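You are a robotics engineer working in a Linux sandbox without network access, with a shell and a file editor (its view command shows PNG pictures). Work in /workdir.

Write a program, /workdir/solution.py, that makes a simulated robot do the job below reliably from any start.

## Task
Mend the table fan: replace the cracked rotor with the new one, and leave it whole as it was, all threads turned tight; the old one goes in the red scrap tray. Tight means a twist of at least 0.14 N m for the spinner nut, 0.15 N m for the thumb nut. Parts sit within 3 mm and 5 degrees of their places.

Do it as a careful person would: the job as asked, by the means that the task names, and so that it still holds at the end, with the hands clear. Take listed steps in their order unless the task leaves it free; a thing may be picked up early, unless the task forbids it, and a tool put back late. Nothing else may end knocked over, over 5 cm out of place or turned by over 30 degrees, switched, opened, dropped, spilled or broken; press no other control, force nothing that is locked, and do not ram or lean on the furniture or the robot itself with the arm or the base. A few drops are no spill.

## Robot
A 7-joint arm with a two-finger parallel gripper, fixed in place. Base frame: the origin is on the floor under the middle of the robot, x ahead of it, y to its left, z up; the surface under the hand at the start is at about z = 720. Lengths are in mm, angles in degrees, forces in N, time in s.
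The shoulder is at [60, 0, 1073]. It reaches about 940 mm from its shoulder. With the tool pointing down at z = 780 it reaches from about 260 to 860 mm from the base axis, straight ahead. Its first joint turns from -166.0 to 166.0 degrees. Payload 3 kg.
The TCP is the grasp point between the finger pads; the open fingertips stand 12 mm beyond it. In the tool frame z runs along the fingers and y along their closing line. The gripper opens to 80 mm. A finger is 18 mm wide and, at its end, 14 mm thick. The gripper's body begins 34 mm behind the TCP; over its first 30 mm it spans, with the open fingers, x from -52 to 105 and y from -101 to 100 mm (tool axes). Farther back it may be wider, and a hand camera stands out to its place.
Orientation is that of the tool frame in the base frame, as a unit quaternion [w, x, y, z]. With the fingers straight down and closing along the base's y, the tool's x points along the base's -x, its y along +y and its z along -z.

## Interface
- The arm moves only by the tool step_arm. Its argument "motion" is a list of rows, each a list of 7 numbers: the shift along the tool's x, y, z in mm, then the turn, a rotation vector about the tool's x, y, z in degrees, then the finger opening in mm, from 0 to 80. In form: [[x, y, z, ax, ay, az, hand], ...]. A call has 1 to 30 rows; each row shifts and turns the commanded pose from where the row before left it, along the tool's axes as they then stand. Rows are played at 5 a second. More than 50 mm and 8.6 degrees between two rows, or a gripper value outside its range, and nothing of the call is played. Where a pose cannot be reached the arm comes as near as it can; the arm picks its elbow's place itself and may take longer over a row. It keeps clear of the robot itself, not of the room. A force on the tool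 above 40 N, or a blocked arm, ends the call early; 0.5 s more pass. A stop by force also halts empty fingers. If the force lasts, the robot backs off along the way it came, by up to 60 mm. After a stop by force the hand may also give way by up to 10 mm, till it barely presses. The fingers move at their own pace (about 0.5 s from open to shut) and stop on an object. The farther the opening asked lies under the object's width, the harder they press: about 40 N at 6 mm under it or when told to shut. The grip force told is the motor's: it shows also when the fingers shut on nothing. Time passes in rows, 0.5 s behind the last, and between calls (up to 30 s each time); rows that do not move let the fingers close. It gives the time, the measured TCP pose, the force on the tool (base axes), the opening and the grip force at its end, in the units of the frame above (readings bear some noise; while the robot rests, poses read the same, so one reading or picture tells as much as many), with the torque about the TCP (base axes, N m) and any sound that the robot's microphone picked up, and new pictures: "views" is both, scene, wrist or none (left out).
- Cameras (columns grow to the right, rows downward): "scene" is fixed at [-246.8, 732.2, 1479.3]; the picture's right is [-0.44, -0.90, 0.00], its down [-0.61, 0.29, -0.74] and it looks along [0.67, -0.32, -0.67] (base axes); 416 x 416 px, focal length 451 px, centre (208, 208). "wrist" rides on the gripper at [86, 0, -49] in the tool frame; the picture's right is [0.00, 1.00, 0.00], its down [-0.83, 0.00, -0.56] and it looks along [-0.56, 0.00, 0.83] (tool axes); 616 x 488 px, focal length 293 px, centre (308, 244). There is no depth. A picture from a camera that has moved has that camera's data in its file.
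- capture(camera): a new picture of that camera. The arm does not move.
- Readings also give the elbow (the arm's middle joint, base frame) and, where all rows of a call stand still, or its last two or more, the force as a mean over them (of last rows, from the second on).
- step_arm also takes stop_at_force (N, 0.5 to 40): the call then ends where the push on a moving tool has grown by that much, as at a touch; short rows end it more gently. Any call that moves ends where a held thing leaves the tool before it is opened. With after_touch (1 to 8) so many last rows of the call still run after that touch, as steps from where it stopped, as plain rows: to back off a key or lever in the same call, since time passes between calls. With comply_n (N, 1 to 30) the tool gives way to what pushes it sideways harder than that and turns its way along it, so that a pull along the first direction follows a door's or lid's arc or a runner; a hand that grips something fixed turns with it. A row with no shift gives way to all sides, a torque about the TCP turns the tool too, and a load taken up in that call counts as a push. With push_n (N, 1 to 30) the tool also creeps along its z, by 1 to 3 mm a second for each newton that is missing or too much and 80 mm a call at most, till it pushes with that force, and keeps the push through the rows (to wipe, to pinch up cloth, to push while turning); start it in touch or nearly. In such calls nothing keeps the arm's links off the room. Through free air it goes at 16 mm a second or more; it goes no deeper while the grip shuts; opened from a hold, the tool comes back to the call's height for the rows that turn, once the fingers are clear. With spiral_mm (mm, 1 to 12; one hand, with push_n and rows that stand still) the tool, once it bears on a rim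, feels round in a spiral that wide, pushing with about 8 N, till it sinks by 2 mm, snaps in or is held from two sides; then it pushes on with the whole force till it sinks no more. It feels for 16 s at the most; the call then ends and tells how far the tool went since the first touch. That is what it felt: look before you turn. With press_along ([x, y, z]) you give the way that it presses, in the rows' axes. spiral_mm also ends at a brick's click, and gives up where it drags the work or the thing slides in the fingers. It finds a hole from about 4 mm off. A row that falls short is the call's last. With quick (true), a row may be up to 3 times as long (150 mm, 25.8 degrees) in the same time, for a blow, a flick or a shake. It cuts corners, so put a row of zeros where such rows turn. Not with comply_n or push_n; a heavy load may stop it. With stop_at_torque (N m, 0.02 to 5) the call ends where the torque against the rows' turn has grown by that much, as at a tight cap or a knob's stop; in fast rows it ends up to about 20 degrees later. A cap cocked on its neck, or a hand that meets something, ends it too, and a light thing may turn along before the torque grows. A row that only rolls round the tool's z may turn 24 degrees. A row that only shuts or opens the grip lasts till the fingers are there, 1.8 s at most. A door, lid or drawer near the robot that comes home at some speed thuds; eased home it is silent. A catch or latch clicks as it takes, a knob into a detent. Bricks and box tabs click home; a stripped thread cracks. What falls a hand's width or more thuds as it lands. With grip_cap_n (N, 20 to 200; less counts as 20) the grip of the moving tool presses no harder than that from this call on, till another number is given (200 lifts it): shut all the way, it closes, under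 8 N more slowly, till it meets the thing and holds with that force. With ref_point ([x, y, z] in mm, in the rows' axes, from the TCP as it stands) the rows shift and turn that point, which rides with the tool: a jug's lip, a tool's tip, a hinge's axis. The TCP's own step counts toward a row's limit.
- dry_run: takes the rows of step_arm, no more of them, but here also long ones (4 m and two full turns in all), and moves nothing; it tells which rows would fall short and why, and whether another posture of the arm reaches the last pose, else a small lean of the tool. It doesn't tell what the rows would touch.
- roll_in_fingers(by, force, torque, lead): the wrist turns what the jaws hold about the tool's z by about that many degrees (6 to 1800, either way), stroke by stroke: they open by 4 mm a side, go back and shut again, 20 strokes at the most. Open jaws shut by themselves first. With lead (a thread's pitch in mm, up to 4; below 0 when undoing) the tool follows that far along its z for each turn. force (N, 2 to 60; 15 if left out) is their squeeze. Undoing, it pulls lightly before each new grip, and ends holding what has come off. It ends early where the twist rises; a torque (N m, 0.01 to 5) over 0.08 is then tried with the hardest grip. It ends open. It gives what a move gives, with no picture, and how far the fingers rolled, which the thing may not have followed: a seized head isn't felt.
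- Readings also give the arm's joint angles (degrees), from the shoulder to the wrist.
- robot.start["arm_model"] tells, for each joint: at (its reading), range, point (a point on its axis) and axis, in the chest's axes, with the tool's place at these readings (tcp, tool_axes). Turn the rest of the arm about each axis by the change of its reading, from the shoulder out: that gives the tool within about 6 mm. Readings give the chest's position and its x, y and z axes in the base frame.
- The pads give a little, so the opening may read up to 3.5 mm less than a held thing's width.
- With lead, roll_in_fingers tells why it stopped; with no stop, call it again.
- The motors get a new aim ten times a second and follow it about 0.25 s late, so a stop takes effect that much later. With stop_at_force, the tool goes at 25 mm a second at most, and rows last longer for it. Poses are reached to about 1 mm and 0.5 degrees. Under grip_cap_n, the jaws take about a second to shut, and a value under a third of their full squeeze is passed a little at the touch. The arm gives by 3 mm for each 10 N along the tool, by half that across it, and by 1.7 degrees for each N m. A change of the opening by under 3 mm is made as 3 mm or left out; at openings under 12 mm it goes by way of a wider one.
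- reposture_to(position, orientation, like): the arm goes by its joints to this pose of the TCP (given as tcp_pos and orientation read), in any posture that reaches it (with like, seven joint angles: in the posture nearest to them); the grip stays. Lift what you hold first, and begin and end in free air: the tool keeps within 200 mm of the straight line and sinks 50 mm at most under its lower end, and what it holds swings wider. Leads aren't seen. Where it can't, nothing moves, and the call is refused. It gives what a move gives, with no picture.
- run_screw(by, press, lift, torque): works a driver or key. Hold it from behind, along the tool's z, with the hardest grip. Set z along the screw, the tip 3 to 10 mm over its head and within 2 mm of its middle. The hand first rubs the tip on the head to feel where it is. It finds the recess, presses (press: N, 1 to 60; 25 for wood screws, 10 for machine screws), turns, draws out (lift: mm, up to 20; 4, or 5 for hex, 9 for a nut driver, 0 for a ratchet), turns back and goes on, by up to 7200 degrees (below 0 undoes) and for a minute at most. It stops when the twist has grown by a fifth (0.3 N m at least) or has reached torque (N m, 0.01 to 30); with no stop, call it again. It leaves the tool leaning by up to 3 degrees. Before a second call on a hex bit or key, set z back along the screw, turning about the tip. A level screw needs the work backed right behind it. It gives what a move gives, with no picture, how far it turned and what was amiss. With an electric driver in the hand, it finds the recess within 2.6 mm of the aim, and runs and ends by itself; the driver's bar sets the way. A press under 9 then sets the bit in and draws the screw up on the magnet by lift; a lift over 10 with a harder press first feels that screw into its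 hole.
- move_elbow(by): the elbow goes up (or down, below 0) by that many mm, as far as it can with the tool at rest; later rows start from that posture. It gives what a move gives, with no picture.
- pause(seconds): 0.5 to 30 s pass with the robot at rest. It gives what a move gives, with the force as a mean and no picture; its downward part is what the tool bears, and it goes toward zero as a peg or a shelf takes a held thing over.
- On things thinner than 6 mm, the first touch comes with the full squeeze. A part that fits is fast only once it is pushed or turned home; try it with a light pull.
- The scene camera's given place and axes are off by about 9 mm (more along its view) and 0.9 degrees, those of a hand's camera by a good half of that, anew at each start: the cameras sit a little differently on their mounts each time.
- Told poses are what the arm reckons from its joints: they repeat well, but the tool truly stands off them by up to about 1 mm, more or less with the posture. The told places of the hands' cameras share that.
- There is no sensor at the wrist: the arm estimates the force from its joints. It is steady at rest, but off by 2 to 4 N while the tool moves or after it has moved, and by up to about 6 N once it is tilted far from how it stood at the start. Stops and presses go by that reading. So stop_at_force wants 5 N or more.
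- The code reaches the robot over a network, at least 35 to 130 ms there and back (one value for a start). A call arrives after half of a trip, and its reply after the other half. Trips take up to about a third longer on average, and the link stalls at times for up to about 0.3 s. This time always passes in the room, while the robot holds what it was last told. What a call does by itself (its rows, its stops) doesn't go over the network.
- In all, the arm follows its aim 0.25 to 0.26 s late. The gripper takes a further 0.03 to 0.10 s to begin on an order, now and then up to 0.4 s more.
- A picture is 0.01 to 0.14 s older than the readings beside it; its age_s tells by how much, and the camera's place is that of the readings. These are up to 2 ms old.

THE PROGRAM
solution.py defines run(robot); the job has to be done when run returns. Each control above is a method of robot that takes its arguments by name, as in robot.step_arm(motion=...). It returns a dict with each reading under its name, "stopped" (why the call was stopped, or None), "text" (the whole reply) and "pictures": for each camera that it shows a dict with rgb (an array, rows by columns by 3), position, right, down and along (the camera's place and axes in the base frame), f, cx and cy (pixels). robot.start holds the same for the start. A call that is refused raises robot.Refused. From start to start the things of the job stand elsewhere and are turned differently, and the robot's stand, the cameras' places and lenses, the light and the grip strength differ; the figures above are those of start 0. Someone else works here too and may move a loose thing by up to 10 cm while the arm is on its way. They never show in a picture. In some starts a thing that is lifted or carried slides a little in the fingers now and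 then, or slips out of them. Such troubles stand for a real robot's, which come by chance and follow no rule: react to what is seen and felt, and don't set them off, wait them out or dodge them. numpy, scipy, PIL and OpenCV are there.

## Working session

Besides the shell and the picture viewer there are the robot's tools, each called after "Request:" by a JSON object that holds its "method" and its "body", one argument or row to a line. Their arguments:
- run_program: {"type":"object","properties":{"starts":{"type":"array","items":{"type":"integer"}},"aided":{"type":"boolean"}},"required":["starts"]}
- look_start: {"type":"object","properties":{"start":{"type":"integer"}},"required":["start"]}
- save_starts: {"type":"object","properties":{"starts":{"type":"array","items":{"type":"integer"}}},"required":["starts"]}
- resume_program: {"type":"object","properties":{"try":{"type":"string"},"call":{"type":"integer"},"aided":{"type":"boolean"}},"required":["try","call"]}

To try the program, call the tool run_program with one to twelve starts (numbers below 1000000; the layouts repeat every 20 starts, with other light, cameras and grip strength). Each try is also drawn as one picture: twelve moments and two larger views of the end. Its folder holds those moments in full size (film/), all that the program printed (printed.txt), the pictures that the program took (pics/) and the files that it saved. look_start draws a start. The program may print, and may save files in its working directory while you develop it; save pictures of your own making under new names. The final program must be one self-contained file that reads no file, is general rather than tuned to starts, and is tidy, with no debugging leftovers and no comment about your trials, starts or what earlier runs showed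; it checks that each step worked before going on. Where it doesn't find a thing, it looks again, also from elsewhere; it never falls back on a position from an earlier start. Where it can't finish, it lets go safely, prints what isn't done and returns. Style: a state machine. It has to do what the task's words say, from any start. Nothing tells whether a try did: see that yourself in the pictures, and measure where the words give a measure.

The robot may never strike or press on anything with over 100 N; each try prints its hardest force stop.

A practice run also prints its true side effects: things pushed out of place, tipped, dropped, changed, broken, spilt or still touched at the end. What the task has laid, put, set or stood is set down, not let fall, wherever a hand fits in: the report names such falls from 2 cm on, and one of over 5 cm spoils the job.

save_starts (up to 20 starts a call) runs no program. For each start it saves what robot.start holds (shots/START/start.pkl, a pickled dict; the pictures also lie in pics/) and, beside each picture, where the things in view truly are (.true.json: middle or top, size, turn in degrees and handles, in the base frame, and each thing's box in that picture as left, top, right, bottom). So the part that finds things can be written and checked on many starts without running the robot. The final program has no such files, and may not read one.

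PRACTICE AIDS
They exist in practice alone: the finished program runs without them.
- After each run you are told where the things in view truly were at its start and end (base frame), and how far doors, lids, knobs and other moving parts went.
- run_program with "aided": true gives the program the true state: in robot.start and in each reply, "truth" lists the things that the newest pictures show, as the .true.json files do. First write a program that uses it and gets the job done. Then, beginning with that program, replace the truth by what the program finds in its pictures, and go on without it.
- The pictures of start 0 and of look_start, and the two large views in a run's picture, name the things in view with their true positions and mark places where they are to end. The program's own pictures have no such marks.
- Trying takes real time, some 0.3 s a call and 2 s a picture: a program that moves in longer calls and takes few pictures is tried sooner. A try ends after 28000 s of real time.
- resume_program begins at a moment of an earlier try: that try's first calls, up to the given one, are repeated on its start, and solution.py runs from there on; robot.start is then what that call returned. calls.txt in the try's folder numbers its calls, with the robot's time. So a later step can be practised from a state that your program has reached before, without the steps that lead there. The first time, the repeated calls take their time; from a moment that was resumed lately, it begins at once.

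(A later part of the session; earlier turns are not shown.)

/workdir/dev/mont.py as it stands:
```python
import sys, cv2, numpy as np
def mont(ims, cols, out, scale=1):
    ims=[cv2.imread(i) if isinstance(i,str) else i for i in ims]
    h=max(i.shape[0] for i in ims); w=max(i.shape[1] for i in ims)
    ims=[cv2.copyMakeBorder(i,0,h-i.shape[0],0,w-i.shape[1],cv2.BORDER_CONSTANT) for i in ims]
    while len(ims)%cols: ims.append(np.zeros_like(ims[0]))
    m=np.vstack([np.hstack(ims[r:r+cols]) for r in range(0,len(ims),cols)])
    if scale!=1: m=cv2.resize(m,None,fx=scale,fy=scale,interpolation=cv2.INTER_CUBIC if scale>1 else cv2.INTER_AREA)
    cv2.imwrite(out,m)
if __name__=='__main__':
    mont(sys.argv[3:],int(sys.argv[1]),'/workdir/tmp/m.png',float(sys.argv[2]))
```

View /workdir/tmp/m.png

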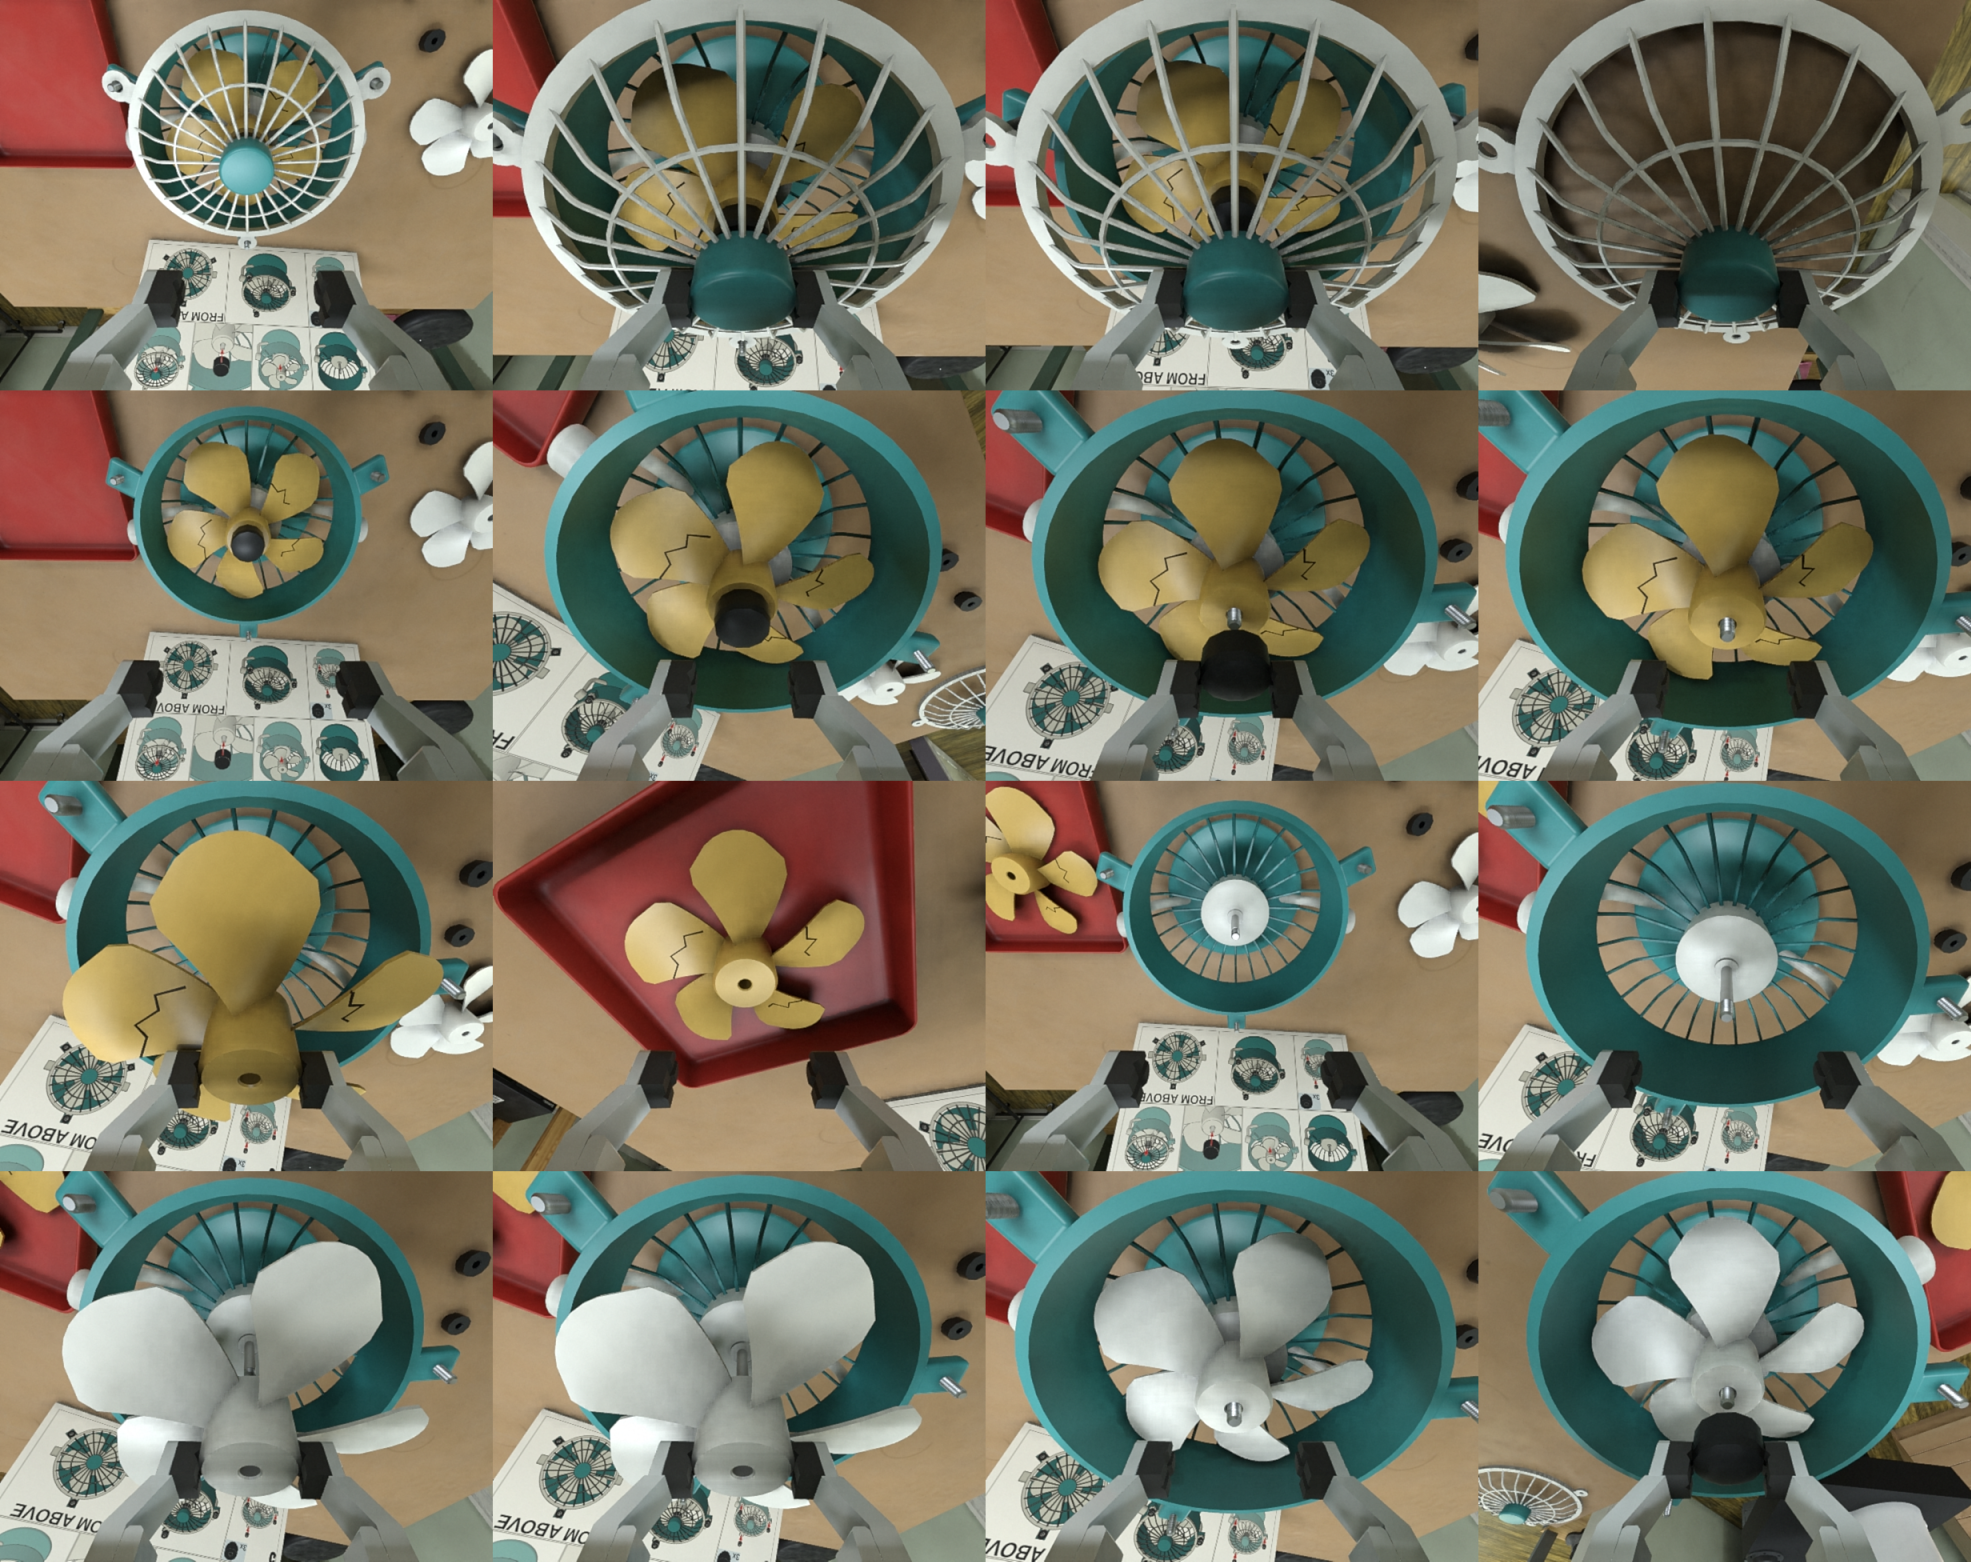

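```bash
cd /workdir/runs/007_start7; head -2 printed.txt; grep -e '^set' printed.txt | cut -c1-90; ls x_fetch*png; python3 - <<'EOF'
import pickle,glob
for n in ['put_nut0','put_nut1','put_nut2','put_spinner','new0','fetch0_-104','fetch0_-56','gfetch0']:
    try: t=pickle.load(open(f'x_{n}.pkl','rb'))['truth']; print(n,[(q['name'][:5],q['centre']) for q in t if 'nut' in q['name'] and q['centre'][2]<800])
    except Exception as e: print(n,'-')
EOF
python3 ../../dev/mont.py 4 0.8 x_put_nut0.png x_put_spinner.png x_fetch0_-56.png x_fetch1_-56.png x_gfetch1.png x_above2_grille.png ../007_start13/x_touch_grille.png x_gon.png ../007_start13/x_above_nut1.png ../007_start13/x_above2_nut1.png ../007_start13/x_touch_nut1.png ../007_start13/x_done0.png
```

```text
grille [ 70.71067812 480.83261121] -5.58134854838147
[array([-56.56854249, 593.9696962 ]), array([516.18795027,   7.07106781]), array([-70.71067812, 664.68037432]), array([579.82756057,  28.28427125])]
set nut0 rt537 t103.7 p[-56.2, 594.2, 740.3] F[-0.5, -0.5, -0.3] Tz0.08 w20.5 ff41.3 j59 s
set nut1 rt951 t197.9 p[515.2, 6.1, 739.0] F[-1.8, 0.2, 0.7] Tz0.09 w20.5 ff40.9 j-64 stop
set nut2 rt1330 t294.8 p[-73.1, 662.7, 739.8] F[0.2, -0.1, 3.7] Tz0.05 w20.5 ff40.7 j59 st
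set grille rt1392 t314.9 p[70.1, 479.9, 756.4] F[0.6, 1.4, 2.4] Tz0.03 w41.8 ff41.2 j70 st
set spinner rt1791 t419.2 p[579.7, 27.8, 742.0] F[2.5, -0.4, 0.5] Tz0.01 w30.8 ff40.9 j-64
set old rt1883 t441.7 p[494.1, 199.3, 762.1] F[0.4, 0.6, 1.5] Tz0.08 w42.6 ff40.9 j8 stopp
x_fetch0_-56.png
x_fetch0_579.png
x_fetch1_-57.png
x_fetch1_579.png
put_nut0 [('thumb', [-57.0, 594.0, 728.0])]
put_nut1 [('thumb', [-57.0, 594.0, 728.0]), ('thumb', [516.0, 8.0, 728.0])]
put_nut2 [('thumb', [-72.0, 664.0, 728.0]), ('thumb', [-57.0, 594.0, 728.0]), ('thumb', [516.0, 8.0, 728.0])]
put_spinner [('spinn', [579.0, 28.0, 729.0]), ('thumb', [-72.0, 664.0, 728.0]), ('thumb', [-57.0, 594.0, 728.0]), ('thumb', [516.0, 8.0, 728.0])]
new0 [('spinn', [579.0, 28.0, 729.0]), ('thumb', [-72.0, 664.0, 728.0]), ('thumb', [-57.0, 594.0, 728.0]), ('thumb', [516.0, 8.0, 728.0])]
fetch0_-104 -
fetch0_-56 [('thumb', [-72.0, 664.0, 728.0]), ('thumb', [-57.0, 594.0, 728.0]), ('thumb', [516.0, 8.0, 728.0])]
gfetch0 [('thumb', [-72.0, 664.0, 728.0]), ('thumb', [-57.0, 594.0, 728.0]), ('thumb', [516.0, 8.0, 728.0])][ WARN:0@0.047] global loadsave.cpp:275 findDecoder imread_('x_fetch1_-56.png'): can't open/read file: check file path/integrity
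Traceback (most recent call last):
  File "/workdir/runs/007_start7/../../dev/mont.py", line 11, in <module>
    mont(sys.argv[3:],int(sys.argv[1]),'/workdir/tmp/m.png',float(sys.argv[2]))
    ~~~~^^^^^^^^^^^^^^^^^^^^^^^^^^^^^^^^^^^^^^^^^^^^^^^^^^^^^^^^^^^^^^^^^^^^^^^
  File "/workdir/runs/007_start7/../../dev/mont.py", line 4, in mont
    h=max(i.shape[0] for i in ims); w=max(i.shape[1] for i in ims)
  File "/workdir/runs/007_start7/../../dev/mont.py", line 4, in <genexpr>
    h=max(i.shape[0] for i in ims); w=max(i.shape[1] for i in ims)
          ^^^^^^^
AttributeError: 'NoneType' object has no attribute 'shape'
```

View /workdir/tmp/m.png

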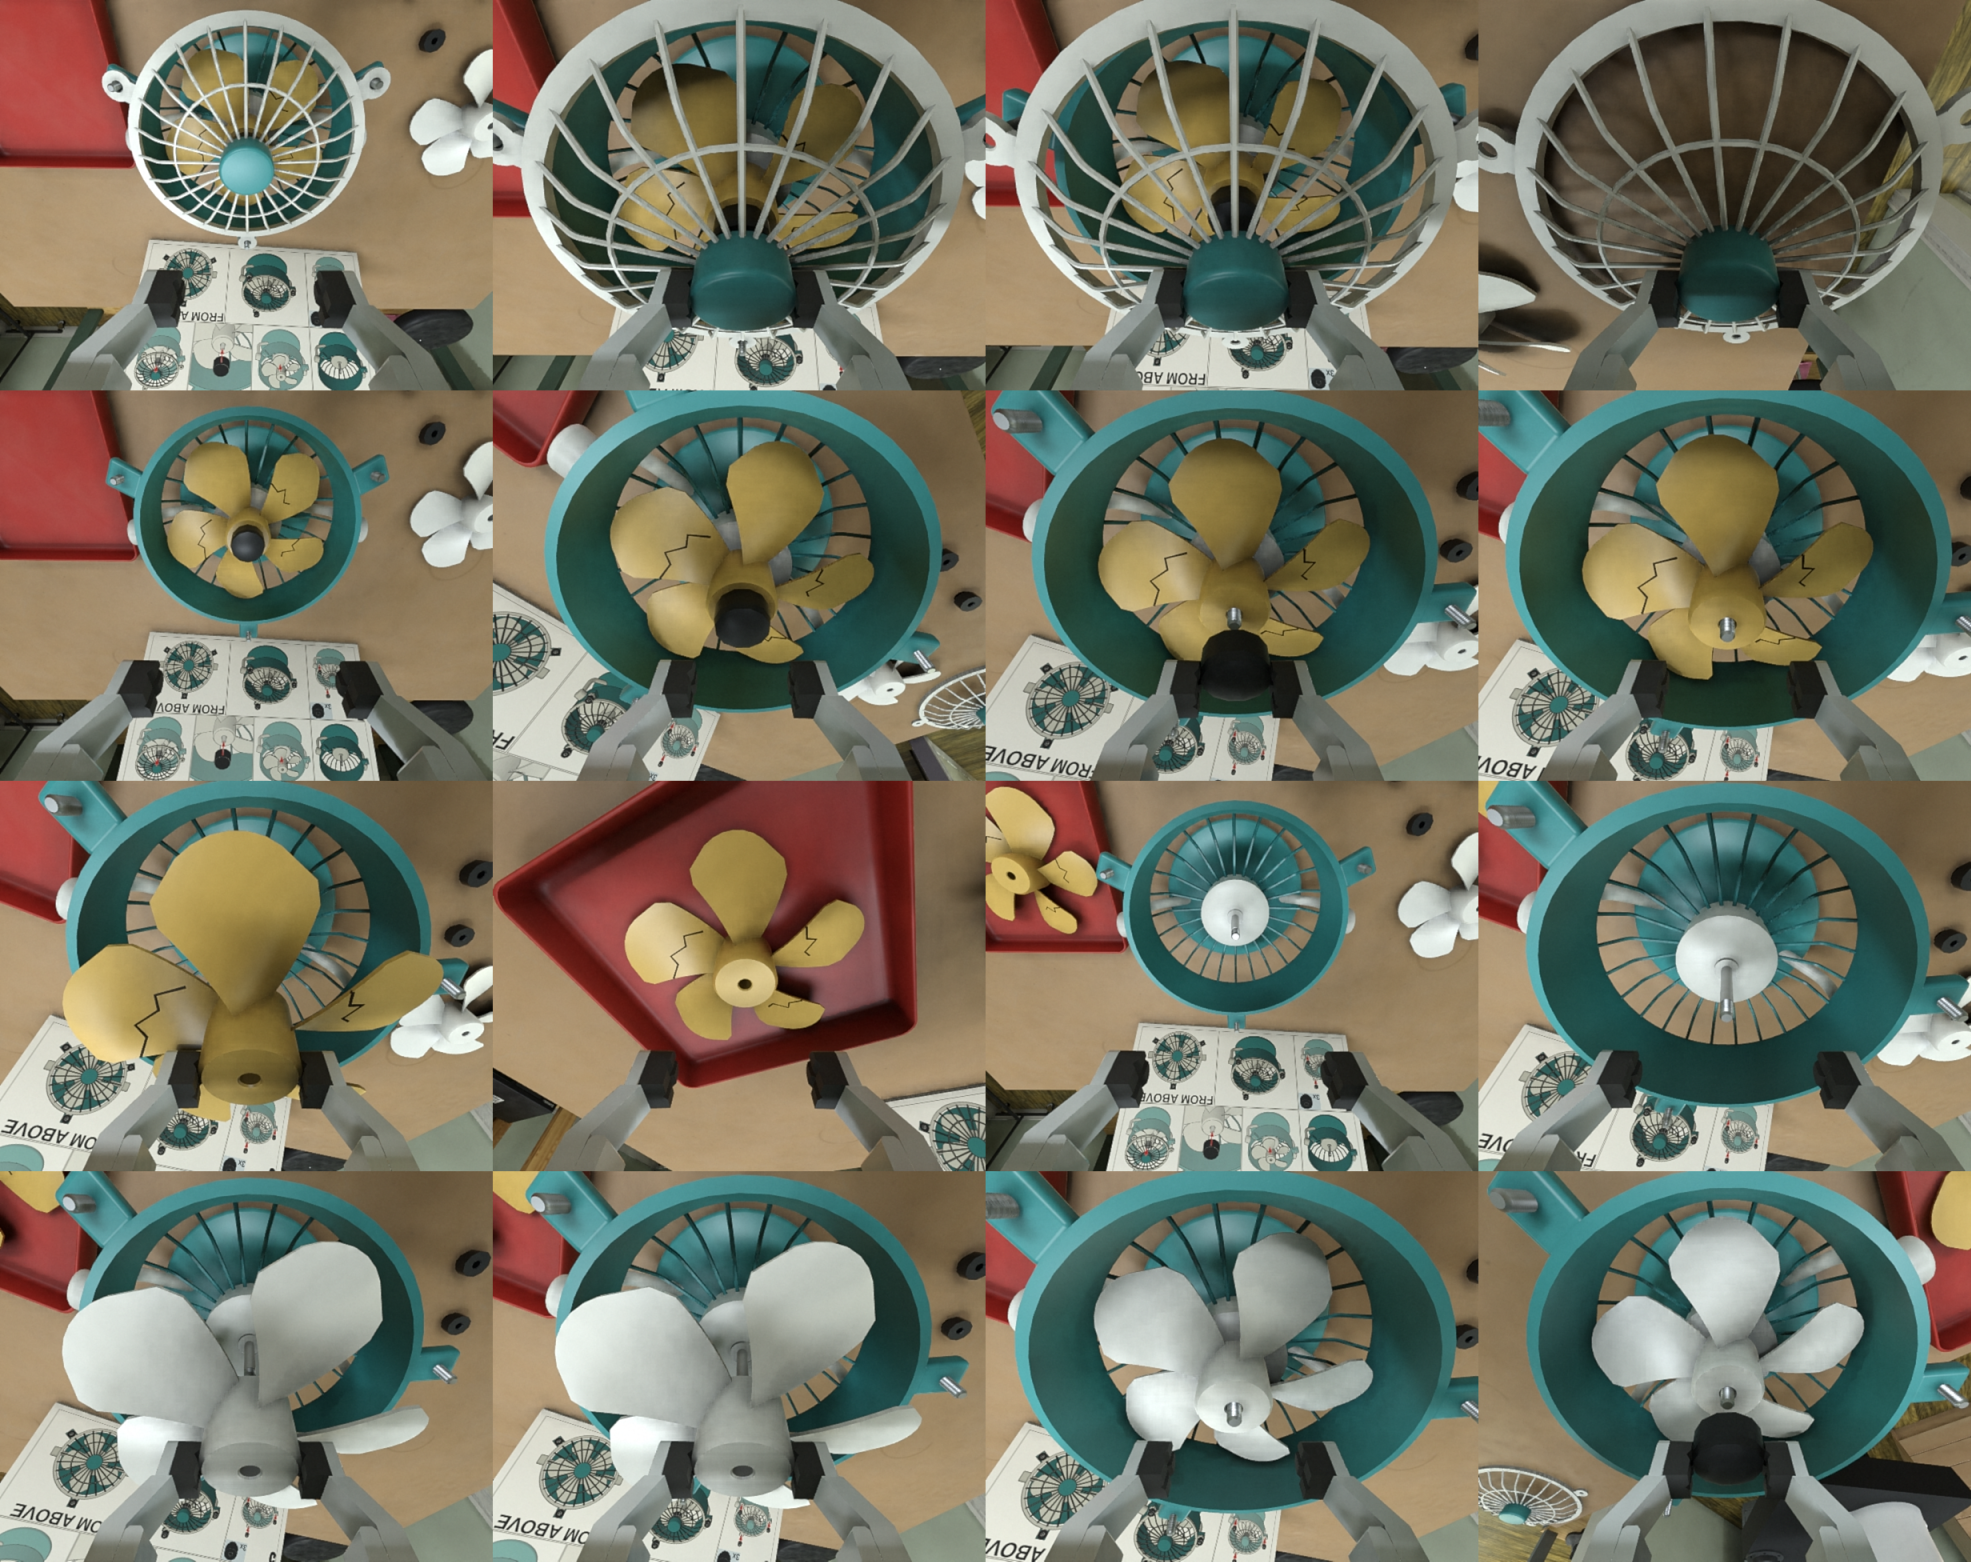

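```bash
cd /workdir; ls; ls dev runs; cat dev/xlib.py; cat dev/geo.py
```

```text
dev
pics
runs
shots
solution.py
start0
tmp
dev:
ba.py
e1.py
e2.py
e3.py
e4.py
e5.py
e6.py
g1.py
g2.py
g3.py
geo.py
mont.py
xlib.py

runs:
002_start7
003_start7
004_start7
005_start7
006_start1
006_start13
006_start7
007_start1
007_start13
007_start14
007_start17
007_start7
007_start9
import numpy as np, cv2, pickle, time
from scipy.spatial.transform import Rotation as Rot

def down(yaw):
    return Rot.from_euler('z', yaw, degrees=True).as_matrix() @ np.diag([-1., 1., -1.])
class X:
    def __init__(s, robot):
        s.r = robot; s.take(robot.start); s.sync(); s.g = min(80, robot.start['gripper_width']); s.t0=time.time()
    def take(s, o):
        s.o = o; s.p = np.array(o['tcp_pos'], float); q = o['orientation']
        s.R = Rot.from_quat([*q[1:], q[0]]).as_matrix(); return o
    def sync(s):
        s.cp, s.cR = s.p.copy(), s.R.copy()
    def yaw(s):
        return np.degrees(np.arctan2(-s.cR[1,0], -s.cR[0,0]))
    def step(s, rows, **kw):
        s.g = rows[-1][6]
        o = s.take(s.r.step_arm(motion=[[float(v) for v in r] for r in rows], **kw))
        for r in rows:
            s.cp = s.cp + s.cR @ np.array(r[:3], float); s.cR = s.cR @ Rot.from_rotvec(r[3:6], degrees=True).as_matrix()
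        if o['stopped'] or 'push_n' in kw or 'comply_n' in kw: s.sync()
        return o
    def go(s, p, yaw=None, g=None, step=45, **kw):
        if g is not None: s.g = g
        y0 = s.yaw(); y0 = (y0+90) % 360 - 90
        if yaw is None: yaw = y0
        d = np.asarray(p, float) - s.cp
        n = int(max(1, np.ceil(np.linalg.norm(d) / step), np.ceil(abs(yaw-y0) / 8)))
        Rk = s.cR.copy(); rows = []
        for i in range(1, n+1):
            Rn = down(y0 + (yaw-y0)*i/n); rv = Rot.from_matrix(Rk.T @ Rn).as_rotvec(degrees=True)
            rv *= min(1, 8.5/max(1e-9,np.linalg.norm(rv)))
            rows.append([*(Rk.T @ d / n), *rv, s.g]); Rk = Rk @ Rot.from_rotvec(rv, degrees=True).as_matrix()
        for i in range(0, n, 30):
            o = s.step(rows[i:i+30], **kw)
            if o['stopped']: print('STOP', o['stopped']); break
        return o
    def grip(s, g, n=1, **kw):
        return s.step([[0,0,0,0,0,0,g]]*n, **kw)
    def shot(s, name, cam='wrist'):
        o = s.r.capture(camera=cam); pic = o['pictures'][cam]
        cv2.imwrite(f'x_{name}.png', pic['rgb'][:, :, ::-1])
        pickle.dump(dict(pic=pic, p=s.p, R=s.R, truth=o.get('truth'), g=s.o['gripper_width']), open(f'x_{name}.pkl', 'wb'))
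        return o
    def say(s, tag='', name=None):
        o = s.o; ex = ''
        if name:
            T = thing(o, name)
            if T:
                t = min(T, key=lambda t: np.linalg.norm(np.array(t['centre'][:2]) - s.p[:2])); ex = f"{t['centre']} y{t['yaw']} t{t['tilt']}"
        snd = [l for l in o['text'].split('\n') if 'sound' in l or 'heard' in l]
        print(f"{tag} rt{time.time()-s.t0:.0f} t{o['time_s']} p{o['tcp_pos']} F{o['wrist_force']} Tz{o['wrist_torque'][2]} w{o['gripper_width']} ff{o['finger_force']} j{o['joint angles'][6]:.0f}", o['stopped'] or '', ex, *snd)
def thing(o, name):
    return [x for x in o['truth'] if x['name'] == name]
import numpy as np, cv2, pickle, glob, sys
from scipy.spatial.transform import Rotation as Rot
from scipy.optimize import least_squares
from scipy.ndimage import map_coordinates
Q7=np.r_[-6.62,0.04,3.29,np.radians([0.038,0.341,0.574])]
class View:
    def __init__(s,f,q=Q7):
        v=pickle.load(open(f,'rb')); p=v['pic']; s.rgb=p['rgb']; s.f=p['f']; s.c=np.array([p['cx'],p['cy']])-.5
        s.C0=np.array(p['position']); s.M0=np.array([p['right'],p['down'],p['along']]).T; s.p=v['p']; s.R=v['R']; s.set(q); s.name=f.split('/')[-1]; s.truth=v['truth']
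        s.im=cv2.GaussianBlur(s.rgb.astype(np.float32),(0,0),.7)
    def set(s,q):
        s.C=s.C0+s.M0@q[:3]; s.M=s.M0@Rot.from_rotvec(q[3:6]).as_matrix()
    def proj(s,P):
        x=(np.asarray(P,float)-s.C)@s.M; return x[...,:2]/x[...,2:]*s.f+s.c
    def ray(s,uv):
        uv=np.asarray(uv,float); d=np.concatenate([(uv-s.c)/s.f,np.ones(uv.shape[:-1]+(1,))],-1)@s.M.T; return d
    def plane(s,uv,z):
        d=s.ray(uv); return s.C+d*((z-s.C[2])/d[...,2:])
    def rect(s,c,z,half,res):
        a=np.arange(-half,half+res/2,res); X,Y=np.meshgrid(c[0]+a,c[1]-a)
        uv=s.proj(np.dstack([X,Y,np.full_like(X,z)])).astype(np.float32)
        return cv2.remap(s.rgb,uv[...,0],uv[...,1],cv2.INTER_CUBIC)
    def polar(s,c,z,r0,r1,res,n=720):
        A,Rr=np.meshgrid(np.arange(n)*2*np.pi/n,np.arange(r0,r1,res))
        uv=s.proj(np.dstack([c[0]+Rr*np.cos(A),c[1]+Rr*np.sin(A),np.full_like(A,z)])).astype(np.float32)
        return cv2.remap(s.rgb,uv[...,0],uv[...,1],cv2.INTER_CUBIC)
def circ(c,r,z,n=90):
    a=np.arange(n)*2*np.pi/n; return np.c_[c[0]+r*np.cos(a),c[1]+r*np.sin(a),np.full(n,z)]
def tri(obs):
    A=np.zeros((3,3)); b=np.zeros(3)
    for v,uv in obs:
        d=v.ray(uv); d/=np.linalg.norm(d); P=np.eye(3)-np.outer(d,d); A+=P; b+=P@v.C
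    X=np.linalg.solve(A,b); return X,[np.round(v.proj(X)-uv,1) for v,uv in obs]
def overlay(v,curves,box=None,k=3):
    im=cv2.resize(v.rgb[:,:,::-1],None,fx=k,fy=k,interpolation=cv2.INTER_CUBIC)
    for P in curves:
        for u in v.proj(P): cv2.circle(im,tuple(np.round(((u+.5)*k-.5)*16).astype(int).tolist()),16,(0,0,255),-1,cv2.LINE_AA,4)
    if box: im=im[box[1]*k:box[3]*k,box[0]*k:box[2]*k]
    return im
def fitcirc(V,c,r,z,sign,n=120,fix=(),ranges=(5,3,2,1.5),ch=lambda im: im.mean(2),minstr=4):
    p=np.array([c[0],c[1],r,z],float); free=[i for i in range(4) if i not in fix]
    for rg in ranges:
        O=[]
        for v in V:
            u=v.proj(circ(p,p[2],p[3],n)); t=np.roll(u,-1,0)-np.roll(u,1,0); nn=np.c_[t[:,1],-t[:,0]]; nn/=np.linalg.norm(nn,axis=1,keepdims=True)
            uo=v.proj(circ(p,p[2]+.5,p[3],n)); nn*=np.sign(((uo-u)*nn).sum(1))[:,None]
            s=np.arange(-rg,rg+.01,.1); S=u[:,None]+nn[:,None]*s[None,:,None]; g=ch(v.im)
            m=lambda S: map_coordinates(g,[S[...,1],S[...,0]],order=3,mode='nearest')
            d=sign*(m(S+.5*nn[:,None])-m(S-.5*nn[:,None])); 
            if sign==0: d=abs(m(S+.5*nn[:,None])-m(S-.5*nn[:,None]))
            k=d.argmax(1); ok=(d.max(1)>minstr)&(k>0)&(k<len(s)-1)&(u>3).all(1)&(u<[612,484]).all(1)
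            O.append((v,ok,S[np.arange(n),k],nn))
        def f(x):
            q=p.copy(); q[free]=x
            return np.concatenate([((v.proj(circ(q,q[2],q[3],n))-e)*nn).sum(1)[ok] for v,ok,e,nn in O])
        r=least_squares(f,p[free],loss='cauchy',f_scale=rg/6); p[free]=r.x
    return np.round(p,2),len(r.fun),round(np.median(abs(r.fun)),2)
```

```bash
cd /workdir; cat dev/e6.py; cat dev/mont.py; ls runs/007_start7 | head -150
```

```text
UV = np.array([[1,1],[-1,1]])/2**.5
def near(x, name, p):
    T = thing(x.o, name)
    if not T:
        x.take({**x.o, 'truth': x.r.capture(camera='wrist')['truth']}); T = thing(x.o, name)
    return min(T, key=lambda t: np.linalg.norm(np.array(t['centre'][:2]) - p[:2]))
def roll(a, g, dz=0, per=24):
    n = int(np.ceil(abs(a)/per-1e-6)); return [[0,0,dz/n,0,0,a/n,g]]*n
def hold(g, dz=0): return [[0,0,dz,0,0,0,g]]
def strokes(x, p, z, a, n, shut, opn, pitch, push=0, **kw):
    d = .7 * x.R.T @ (np.array([*p, z]) - x.p)
    if np.linalg.norm(d) > 8: raise RuntimeError('far')
    rows = (hold(shut) + roll(a, shut, pitch*a/360 + push) + hold(opn) + roll(-a, opn, -push)) * n
    rows = [list(r) for r in rows]
    if np.linalg.norm(d) > .3: x.cp = x.cp; rows[-1][:3] = np.array(rows[-1][:3]) + d
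    return x.step(rows, **kw)
def shot(x, name):
    o = x.shot(name); x.o = {**x.o, 'truth': o['truth']}
def nutxy(x, p):
    return np.array(near(x, 'thumb nut', p)['centre'][:2])
def setdown(x, q, z, name, yaw=None, g=45):
    x.go([*x.cp[:2], 960]); x.go([*q, 960], yaw); x.go([*q, z+10]); shot(x, 'over_'+name); x.go([*q, z-5], stop_at_force=5); x.say('set '+name)
    x.grip(g); x.go([*q, z+70]); shot(x, 'put_'+name); x.go([*q, 960])
def seat(x, p, z, g, name):
    x.go([*p, z+22]); shot(x, 'above_'+name); x.go([*p, z+10]); shot(x, 'above2_'+name)
    x.go([*p, z-3], stop_at_force=5, step=4); x.say('touch '+name); shot(x, 'touch_'+name)
def run(robot):
    x = X(robot); which = round(robot.start['tcp_pos'][0]); var = {360:0, 345:1, 201:2, 43:3, 417:4}.get(which, 5)
    c = np.array(thing(robot.start, 'spinner nut')[0]['centre'][:2]); f = UV.T @ c
    rot = np.array(thing(robot.start, 'new rotor')[0]['handles'][0][:2]); tray = np.array(thing(robot.start, 'fan scrap')[0]['top'][:2])
    cand = np.array([[u, v] for u in range(-560, 560, 10) for v in range(int(f[1]-135), int(f[1]+130), 10)]) @ UV.T
    D = lambda q: np.linalg.norm(cand - q, axis=1)
    sc = np.min([D(c)-250, D(rot)-210, D(tray)-275, 770-D([60,0]), (cand@UV)[:,1]-f[1]+110, (cand@UV)[:,0]-f[0]+540, f[0]+480-(cand@UV)[:,0]], 0); G = cand[sc.argmax()]; print('grille', G, sc.max())
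    spots = []
    for i in range(4):
        sc = np.min([D(c)-215, D(rot)-130, D(tray)-190, D(G)-170, 770-D([60,0]), D([60,0])-330, f[1]+20-(cand@UV)[:,1]] + [D(s)-60 for s in spots], 0)
        spots.append(cand[np.argmin(np.where(sc > 0, D(c), 1e4))])
    print(spots)
    x.go([*c,1000], -20, g=80); shot(x,'cal0'); x.go([*c,1000], 70); shot(x,'cal1'); x.go([*c,1000], 160); shot(x,'cal2'); x.go([*c,940], 225); shot(x,'cal3')
    ANG = [165, -75, 45]; YAW = [165, 105, 45]
    for i in range(3):
        p = nutxy(x, c + 114.3*np.array([np.cos(np.radians(ANG[i])), np.sin(np.radians(ANG[i]))]))
        x.go([*p,940], YAW[i]-48, g=30); x.go([*p,905]); shot(x, f'pre{i}'); x.go([*p,881.5], stop_at_force=8); x.say('down', 'thumb nut')
        for k in range(9):
            strokes(x, p, min(882.3+.7*k, 887), -96, 3, 15, 30, 1); x.say(f'un{k}', 'thumb nut'); p = .5*p + .5*nutxy(x, p)
        x.go([*p, 882]); shot(x, f'off{i}'); x.grip(0); x.step([[0,0,-5,0,0,0,0]]*3, stop_at_force=5); x.say('lift', 'thumb nut')
        if x.o['stopped']: return
        shot(x, f'lift{i}'); setdown(x, spots[i], 737, f'nut{i}', 60)
    x.go([*c,1000], 45, g=60); shot(x, 'nonuts'); c = np.array(near(x,'front grille',c)['handles'][0][:2])
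    x.go([*c,920]); shot(x,'knob0'); x.go([*c,893], stop_at_force=8); x.grip(0); x.say('knob', 'front grille'); shot(x,'knob')
    x.go([*c,912], stop_at_force=10); x.say('up', 'front grille'); shot(x,'gup')
    setdown(x, G, 758, 'grille', g=70)
    x.go([*c,1000], 45, g=80); shot(x,'open0'); x.go([*c,940], 135); shot(x,'open1'); x.go([*c,900], 90, g=42); shot(x,'open2')
    c = np.array(near(x,'spinner nut',c)['centre'][:2]); x.go([*c,866], stop_at_force=8); x.say('spin', 'spinner nut')
    x.grip(0); x.say('grip'); sg = -1
    y0 = near(x,'spinner nut',c)['yaw']; x.step(roll(-24, 0, per=6), stop_at_torque=.3); x.say('try ccw', 'spinner nut'); x.say('', 'cracked rotor'); x.step(roll(-48, 0, per=6), stop_at_torque=.3); x.say('try ccw', 'spinner nut')
    if x.o['stopped']: sg = 1
    x.grip(41); x.go([*c,866], 70+sg*120); zs = []
    for k in range(20):
        t = near(x,'spinner nut',c); zs.append(t['foot_top_z'][1])
        if len(zs) > 3 and zs[-1] <= zs[-4]: break
        strokes(x, c, zs[-1]+2, sg*240, 1, 24, 41, -sg*1.25); x.say(f'sp{k}', 'spinner nut')
    pitch = 1.25; top = zs[-1]; nsp = len(zs)
    x.go([*c, top+1], 70); shot(x,'spoff'); x.grip(0); x.step([[0,0,-5,0,0,0,0]]*4, stop_at_force=5); x.say('lift', 'spinner nut')
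    if x.o['stopped']: return
    shot(x,'splift'); setdown(x, spots[3], 740, 'spinner', 60, g=55)
    x.go([*c,940], 70, g=56); shot(x,'old0'); x.go([*c,885]); shot(x,'old1'); x.go([*c,847], stop_at_force=8); x.grip(0); x.say('old', 'cracked rotor'); shot(x,'old2')
    x.go([*c,910], stop_at_force=25); x.say('oldup', 'cracked rotor'); shot(x,'old3')
    if x.o['stopped']: return
    setdown(x, tray, 763, 'old', 20, g=60)
    x.go([*c,1000], 45, g=80); shot(x,'shaft0'); x.go([*c,940], 135); shot(x,'shaft1'); x.go([*c,895], 70); shot(x,'shaft2'); x.go([*c,895], 160); shot(x,'shaft3'); x.go([*c,960], 90)
    x.go([*rot,960]); shot(x,'new0'); rot = np.array(near(x,'new rotor',rot)['handles'][0][:2])
    x.go([*rot,800], g=56); shot(x,'new1'); x.go([*rot,759], stop_at_force=8); x.grip(0); x.say('new', 'new rotor'); shot(x,'new2')
    x.go([*rot,960]); x.go([*c,960], 70); seat(x, c, 895, 0, 'new')
    x.go([*c, 843], stop_at_force=6); x.say('down', 'new rotor'); shot(x,'newdown')
    if x.p[2] > 850:
        o = x.step(hold(0)*2, push_n=8, spiral_mm=4); x.say('spiral', 'new rotor'); print(o['text'].split('chest axes')[1])
        x.go([*x.cp[:2], 843], stop_at_force=12); x.say('down', 'new rotor'); shot(x,'newdown2')
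    x.grip(56); x.go([*c, 885]); shot(x,'newon'); x.say('on', 'new rotor'); x.go([*c, 960])
    def fetch(q, name, z, g):
        x.go([*q, 960], 60, g=g); x.go([*q, 810]); shot(x, 'fetch0_%d'%q[0]); q = np.array(near(x, name, q)['centre'][:2]); x.go([*q, z], stop_at_force=8); x.grip(0); x.say('got', name); shot(x, 'fetch1_%d'%q[0]); x.go([*q, 960])
    fetch(spots[3], 'spinner nut', 740, 44); x.go([*c, 960], 70-sg*120); seat(x, c, top+1, 0, 'spinner'); x.grip(41)
    for k in range(nsp+3):
        t = near(x,'spinner nut',c)
        strokes(x, c, t['foot_top_z'][1]+2, -sg*240, 1, 24, 41, -sg*1.25, push=var%2, stop_at_torque=.25); x.say(f'in{k}', 'spinner nut')
        if x.o['stopped'] and t['foot_top_z'][1] < 867: break
        if x.o['stopped']: x.grip(41); x.go([*c, x.cp[2]], 70-sg*120)
    for k in range(5):
        x.step(roll(-sg*6, 0, per=3)); x.say('more', 'spinner nut'); x.say('', 'new rotor')
    x.grip(44); x.go([*c, 900]); shot(x,'spon'); x.go([*c, 960])
    x.go([*G, 960], 45, g=60); shot(x,'gfetch0'); t = near(x,'front grille',G); G = np.array(t['handles'][0][:2]); gy = t['yaw']; print(t)
    x.go([*G, 830]); shot(x,'gfetch1'); x.go([*G, 758], stop_at_force=8); x.grip(0); x.say('got','front grille'); x.go([*G, 960]); shot(x,'gcarry')
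    x.go([*c, 960]); shot(x,'gcarry2'); fy = near(x,'teal table fan',c)['yaw']; gy = near(x,'front grille',c)['yaw']; x.go([*c, 940], 45+fy-gy)
    seat(x, c, 893, 0, 'grille'); x.say('', 'front grille'); x.grip(60); x.go([*c, 940]); shot(x,'gon'); x.say('', 'front grille')
    for i in range(3):
        a = np.radians(ANG[i]+fy+45); p = c + 114.3*np.array([np.cos(a), np.sin(a)])
        fetch(spots[i], 'thumb nut', 737, 34); x.go([*p, 960], YAW[i]+48); seat(x, p, 882, 0, f'nut{i}'); x.say('', 'thumb nut')
        if x.p[2] > 884:
            o = x.step(hold(0)*2, push_n=6, spiral_mm=3); x.say('spiral', 'thumb nut'); print(o['text'].split('chest axes')[1])
        x.grip(30); p = x.p[:2].copy(); x.go([*p, 886])
        for k in range(14):
            t = near(x,'thumb nut',p)
            strokes(x, p, max(881.5, t['foot_top_z'][1]+5.5), 96, 3, 15, 30, 1, push=var%2*.7, stop_at_torque=.25); x.say(f'in{k}', 'thumb nut'); p = .5*p + .5*nutxy(x, p)
            if x.o['stopped'] and t['foot_top_z'][1] < 877: break
            if x.o['stopped']: x.grip(30); x.go([*p, x.cp[2]], YAW[i]+48)
        x.grip(30); x.go([*p, 905]); shot(x, f'done{i}'); x.go([*p, 960])
    x.go([*c,1000], 45, g=80); shot(x,'end')
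import sys, cv2, numpy as np
def mont(ims, cols, out, scale=1):
    ims=[cv2.imread(i) if isinstance(i,str) else i for i in ims]
    h=max(i.shape[0] for i in ims); w=max(i.shape[1] for i in ims)
    ims=[cv2.copyMakeBorder(i,0,h-i.shape[0],0,w-i.shape[1],cv2.BORDER_CONSTANT) for i in ims]
    while len(ims)%cols: ims.append(np.zeros_like(ims[0]))
    m=np.vstack([np.hstack(ims[r:r+cols]) for r in range(0,len(ims),cols)])
    if scale!=1: m=cv2.resize(m,None,fx=scale,fy=scale,interpolation=cv2.INTER_CUBIC if scale>1 else cv2.INTER_AREA)
    cv2.imwrite(out,m)
if __name__=='__main__':
    mont(sys.argv[3:],int(sys.argv[1]),'/workdir/tmp/m.png',float(sys.argv[2]))
calls.txt
film
film.png
pics
printed.txt
solution.py
x_above2_grille.pkl
x_above2_grille.png
x_above2_new.pkl
x_above2_new.png
x_above2_nut0.pkl
x_above2_nut0.png
x_above2_spinner.pkl
x_above2_spinner.png
x_above_grille.pkl
x_above_grille.png
x_above_new.pkl
x_above_new.png
x_above_nut0.pkl
x_above_nut0.png
x_above_spinner.pkl
x_above_spinner.png
x_cal0.pkl
x_cal0.png
x_cal1.pkl
x_cal1.png
x_cal2.pkl
x_cal2.png
x_cal3.pkl
x_cal3.png
x_fetch0_-56.pkl
x_fetch0_-56.png
x_fetch0_579.pkl
x_fetch0_579.png
x_fetch1_-57.pkl
x_fetch1_-57.png
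x_fetch1_579.pkl
x_fetch1_579.png
x_gcarry.pkl
x_gcarry.png
x_gcarry2.pkl
x_gcarry2.png
x_gfetch0.pkl
x_gfetch0.png
x_gfetch1.pkl
x_gfetch1.png
x_gon.pkl
x_gon.png
x_gup.pkl
x_gup.png
x_knob.pkl
x_knob.png
x_knob0.pkl
x_knob0.png
x_lift0.pkl
x_lift0.png
x_lift1.pkl
x_lift1.png
x_lift2.pkl
x_lift2.png
x_new0.pkl
x_new0.png
x_new1.pkl
x_new1.png
x_new2.pkl
x_new2.png
x_newdown.pkl
x_newdown.png
x_newon.pkl
x_newon.png
x_nonuts.pkl
x_nonuts.png
x_off0.pkl
x_off0.png
x_off1.pkl
x_off1.png
x_off2.pkl
x_off2.png
x_old0.pkl
x_old0.png
x_old1.pkl
x_old1.png
x_old2.pkl
x_old2.png
x_old3.pkl
x_old3.png
x_open0.pkl
x_open0.png
x_open1.pkl
x_open1.png
x_open2.pkl
x_open2.png
x_over_grille.pkl
x_over_grille.png
x_over_nut0.pkl
x_over_nut0.png
x_over_nut1.pkl
x_over_nut1.png
x_over_nut2.pkl
x_over_nut2.png
x_over_old.pkl
x_over_old.png
x_over_spinner.pkl
x_over_spinner.png
x_pre0.pkl
x_pre0.png
x_pre1.pkl
x_pre1.png
x_pre2.pkl
x_pre2.png
x_put_grille.pkl
x_put_grille.png
x_put_nut0.pkl
x_put_nut0.png
x_put_nut1.pkl
x_put_nut1.png
x_put_nut2.pkl
x_put_nut2.png
x_put_old.pkl
x_put_old.png
x_put_spinner.pkl
x_put_spinner.png
x_shaft0.pkl
x_shaft0.png
x_shaft1.pkl
x_shaft1.png
x_shaft2.pkl
x_shaft2.png
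x_shaft3.pkl
x_shaft3.png
x_splift.pkl
x_splift.png
x_spoff.pkl
x_spoff.png
x_spon.pkl
x_spon.png
x_touch_grille.pkl
x_touch_grille.png
x_touch_new.pkl
x_touch_new.png
x_touch_nut0.pkl
x_touch_nut0.png
x_touch_spinner.pkl
x_touch_spinner.png
```

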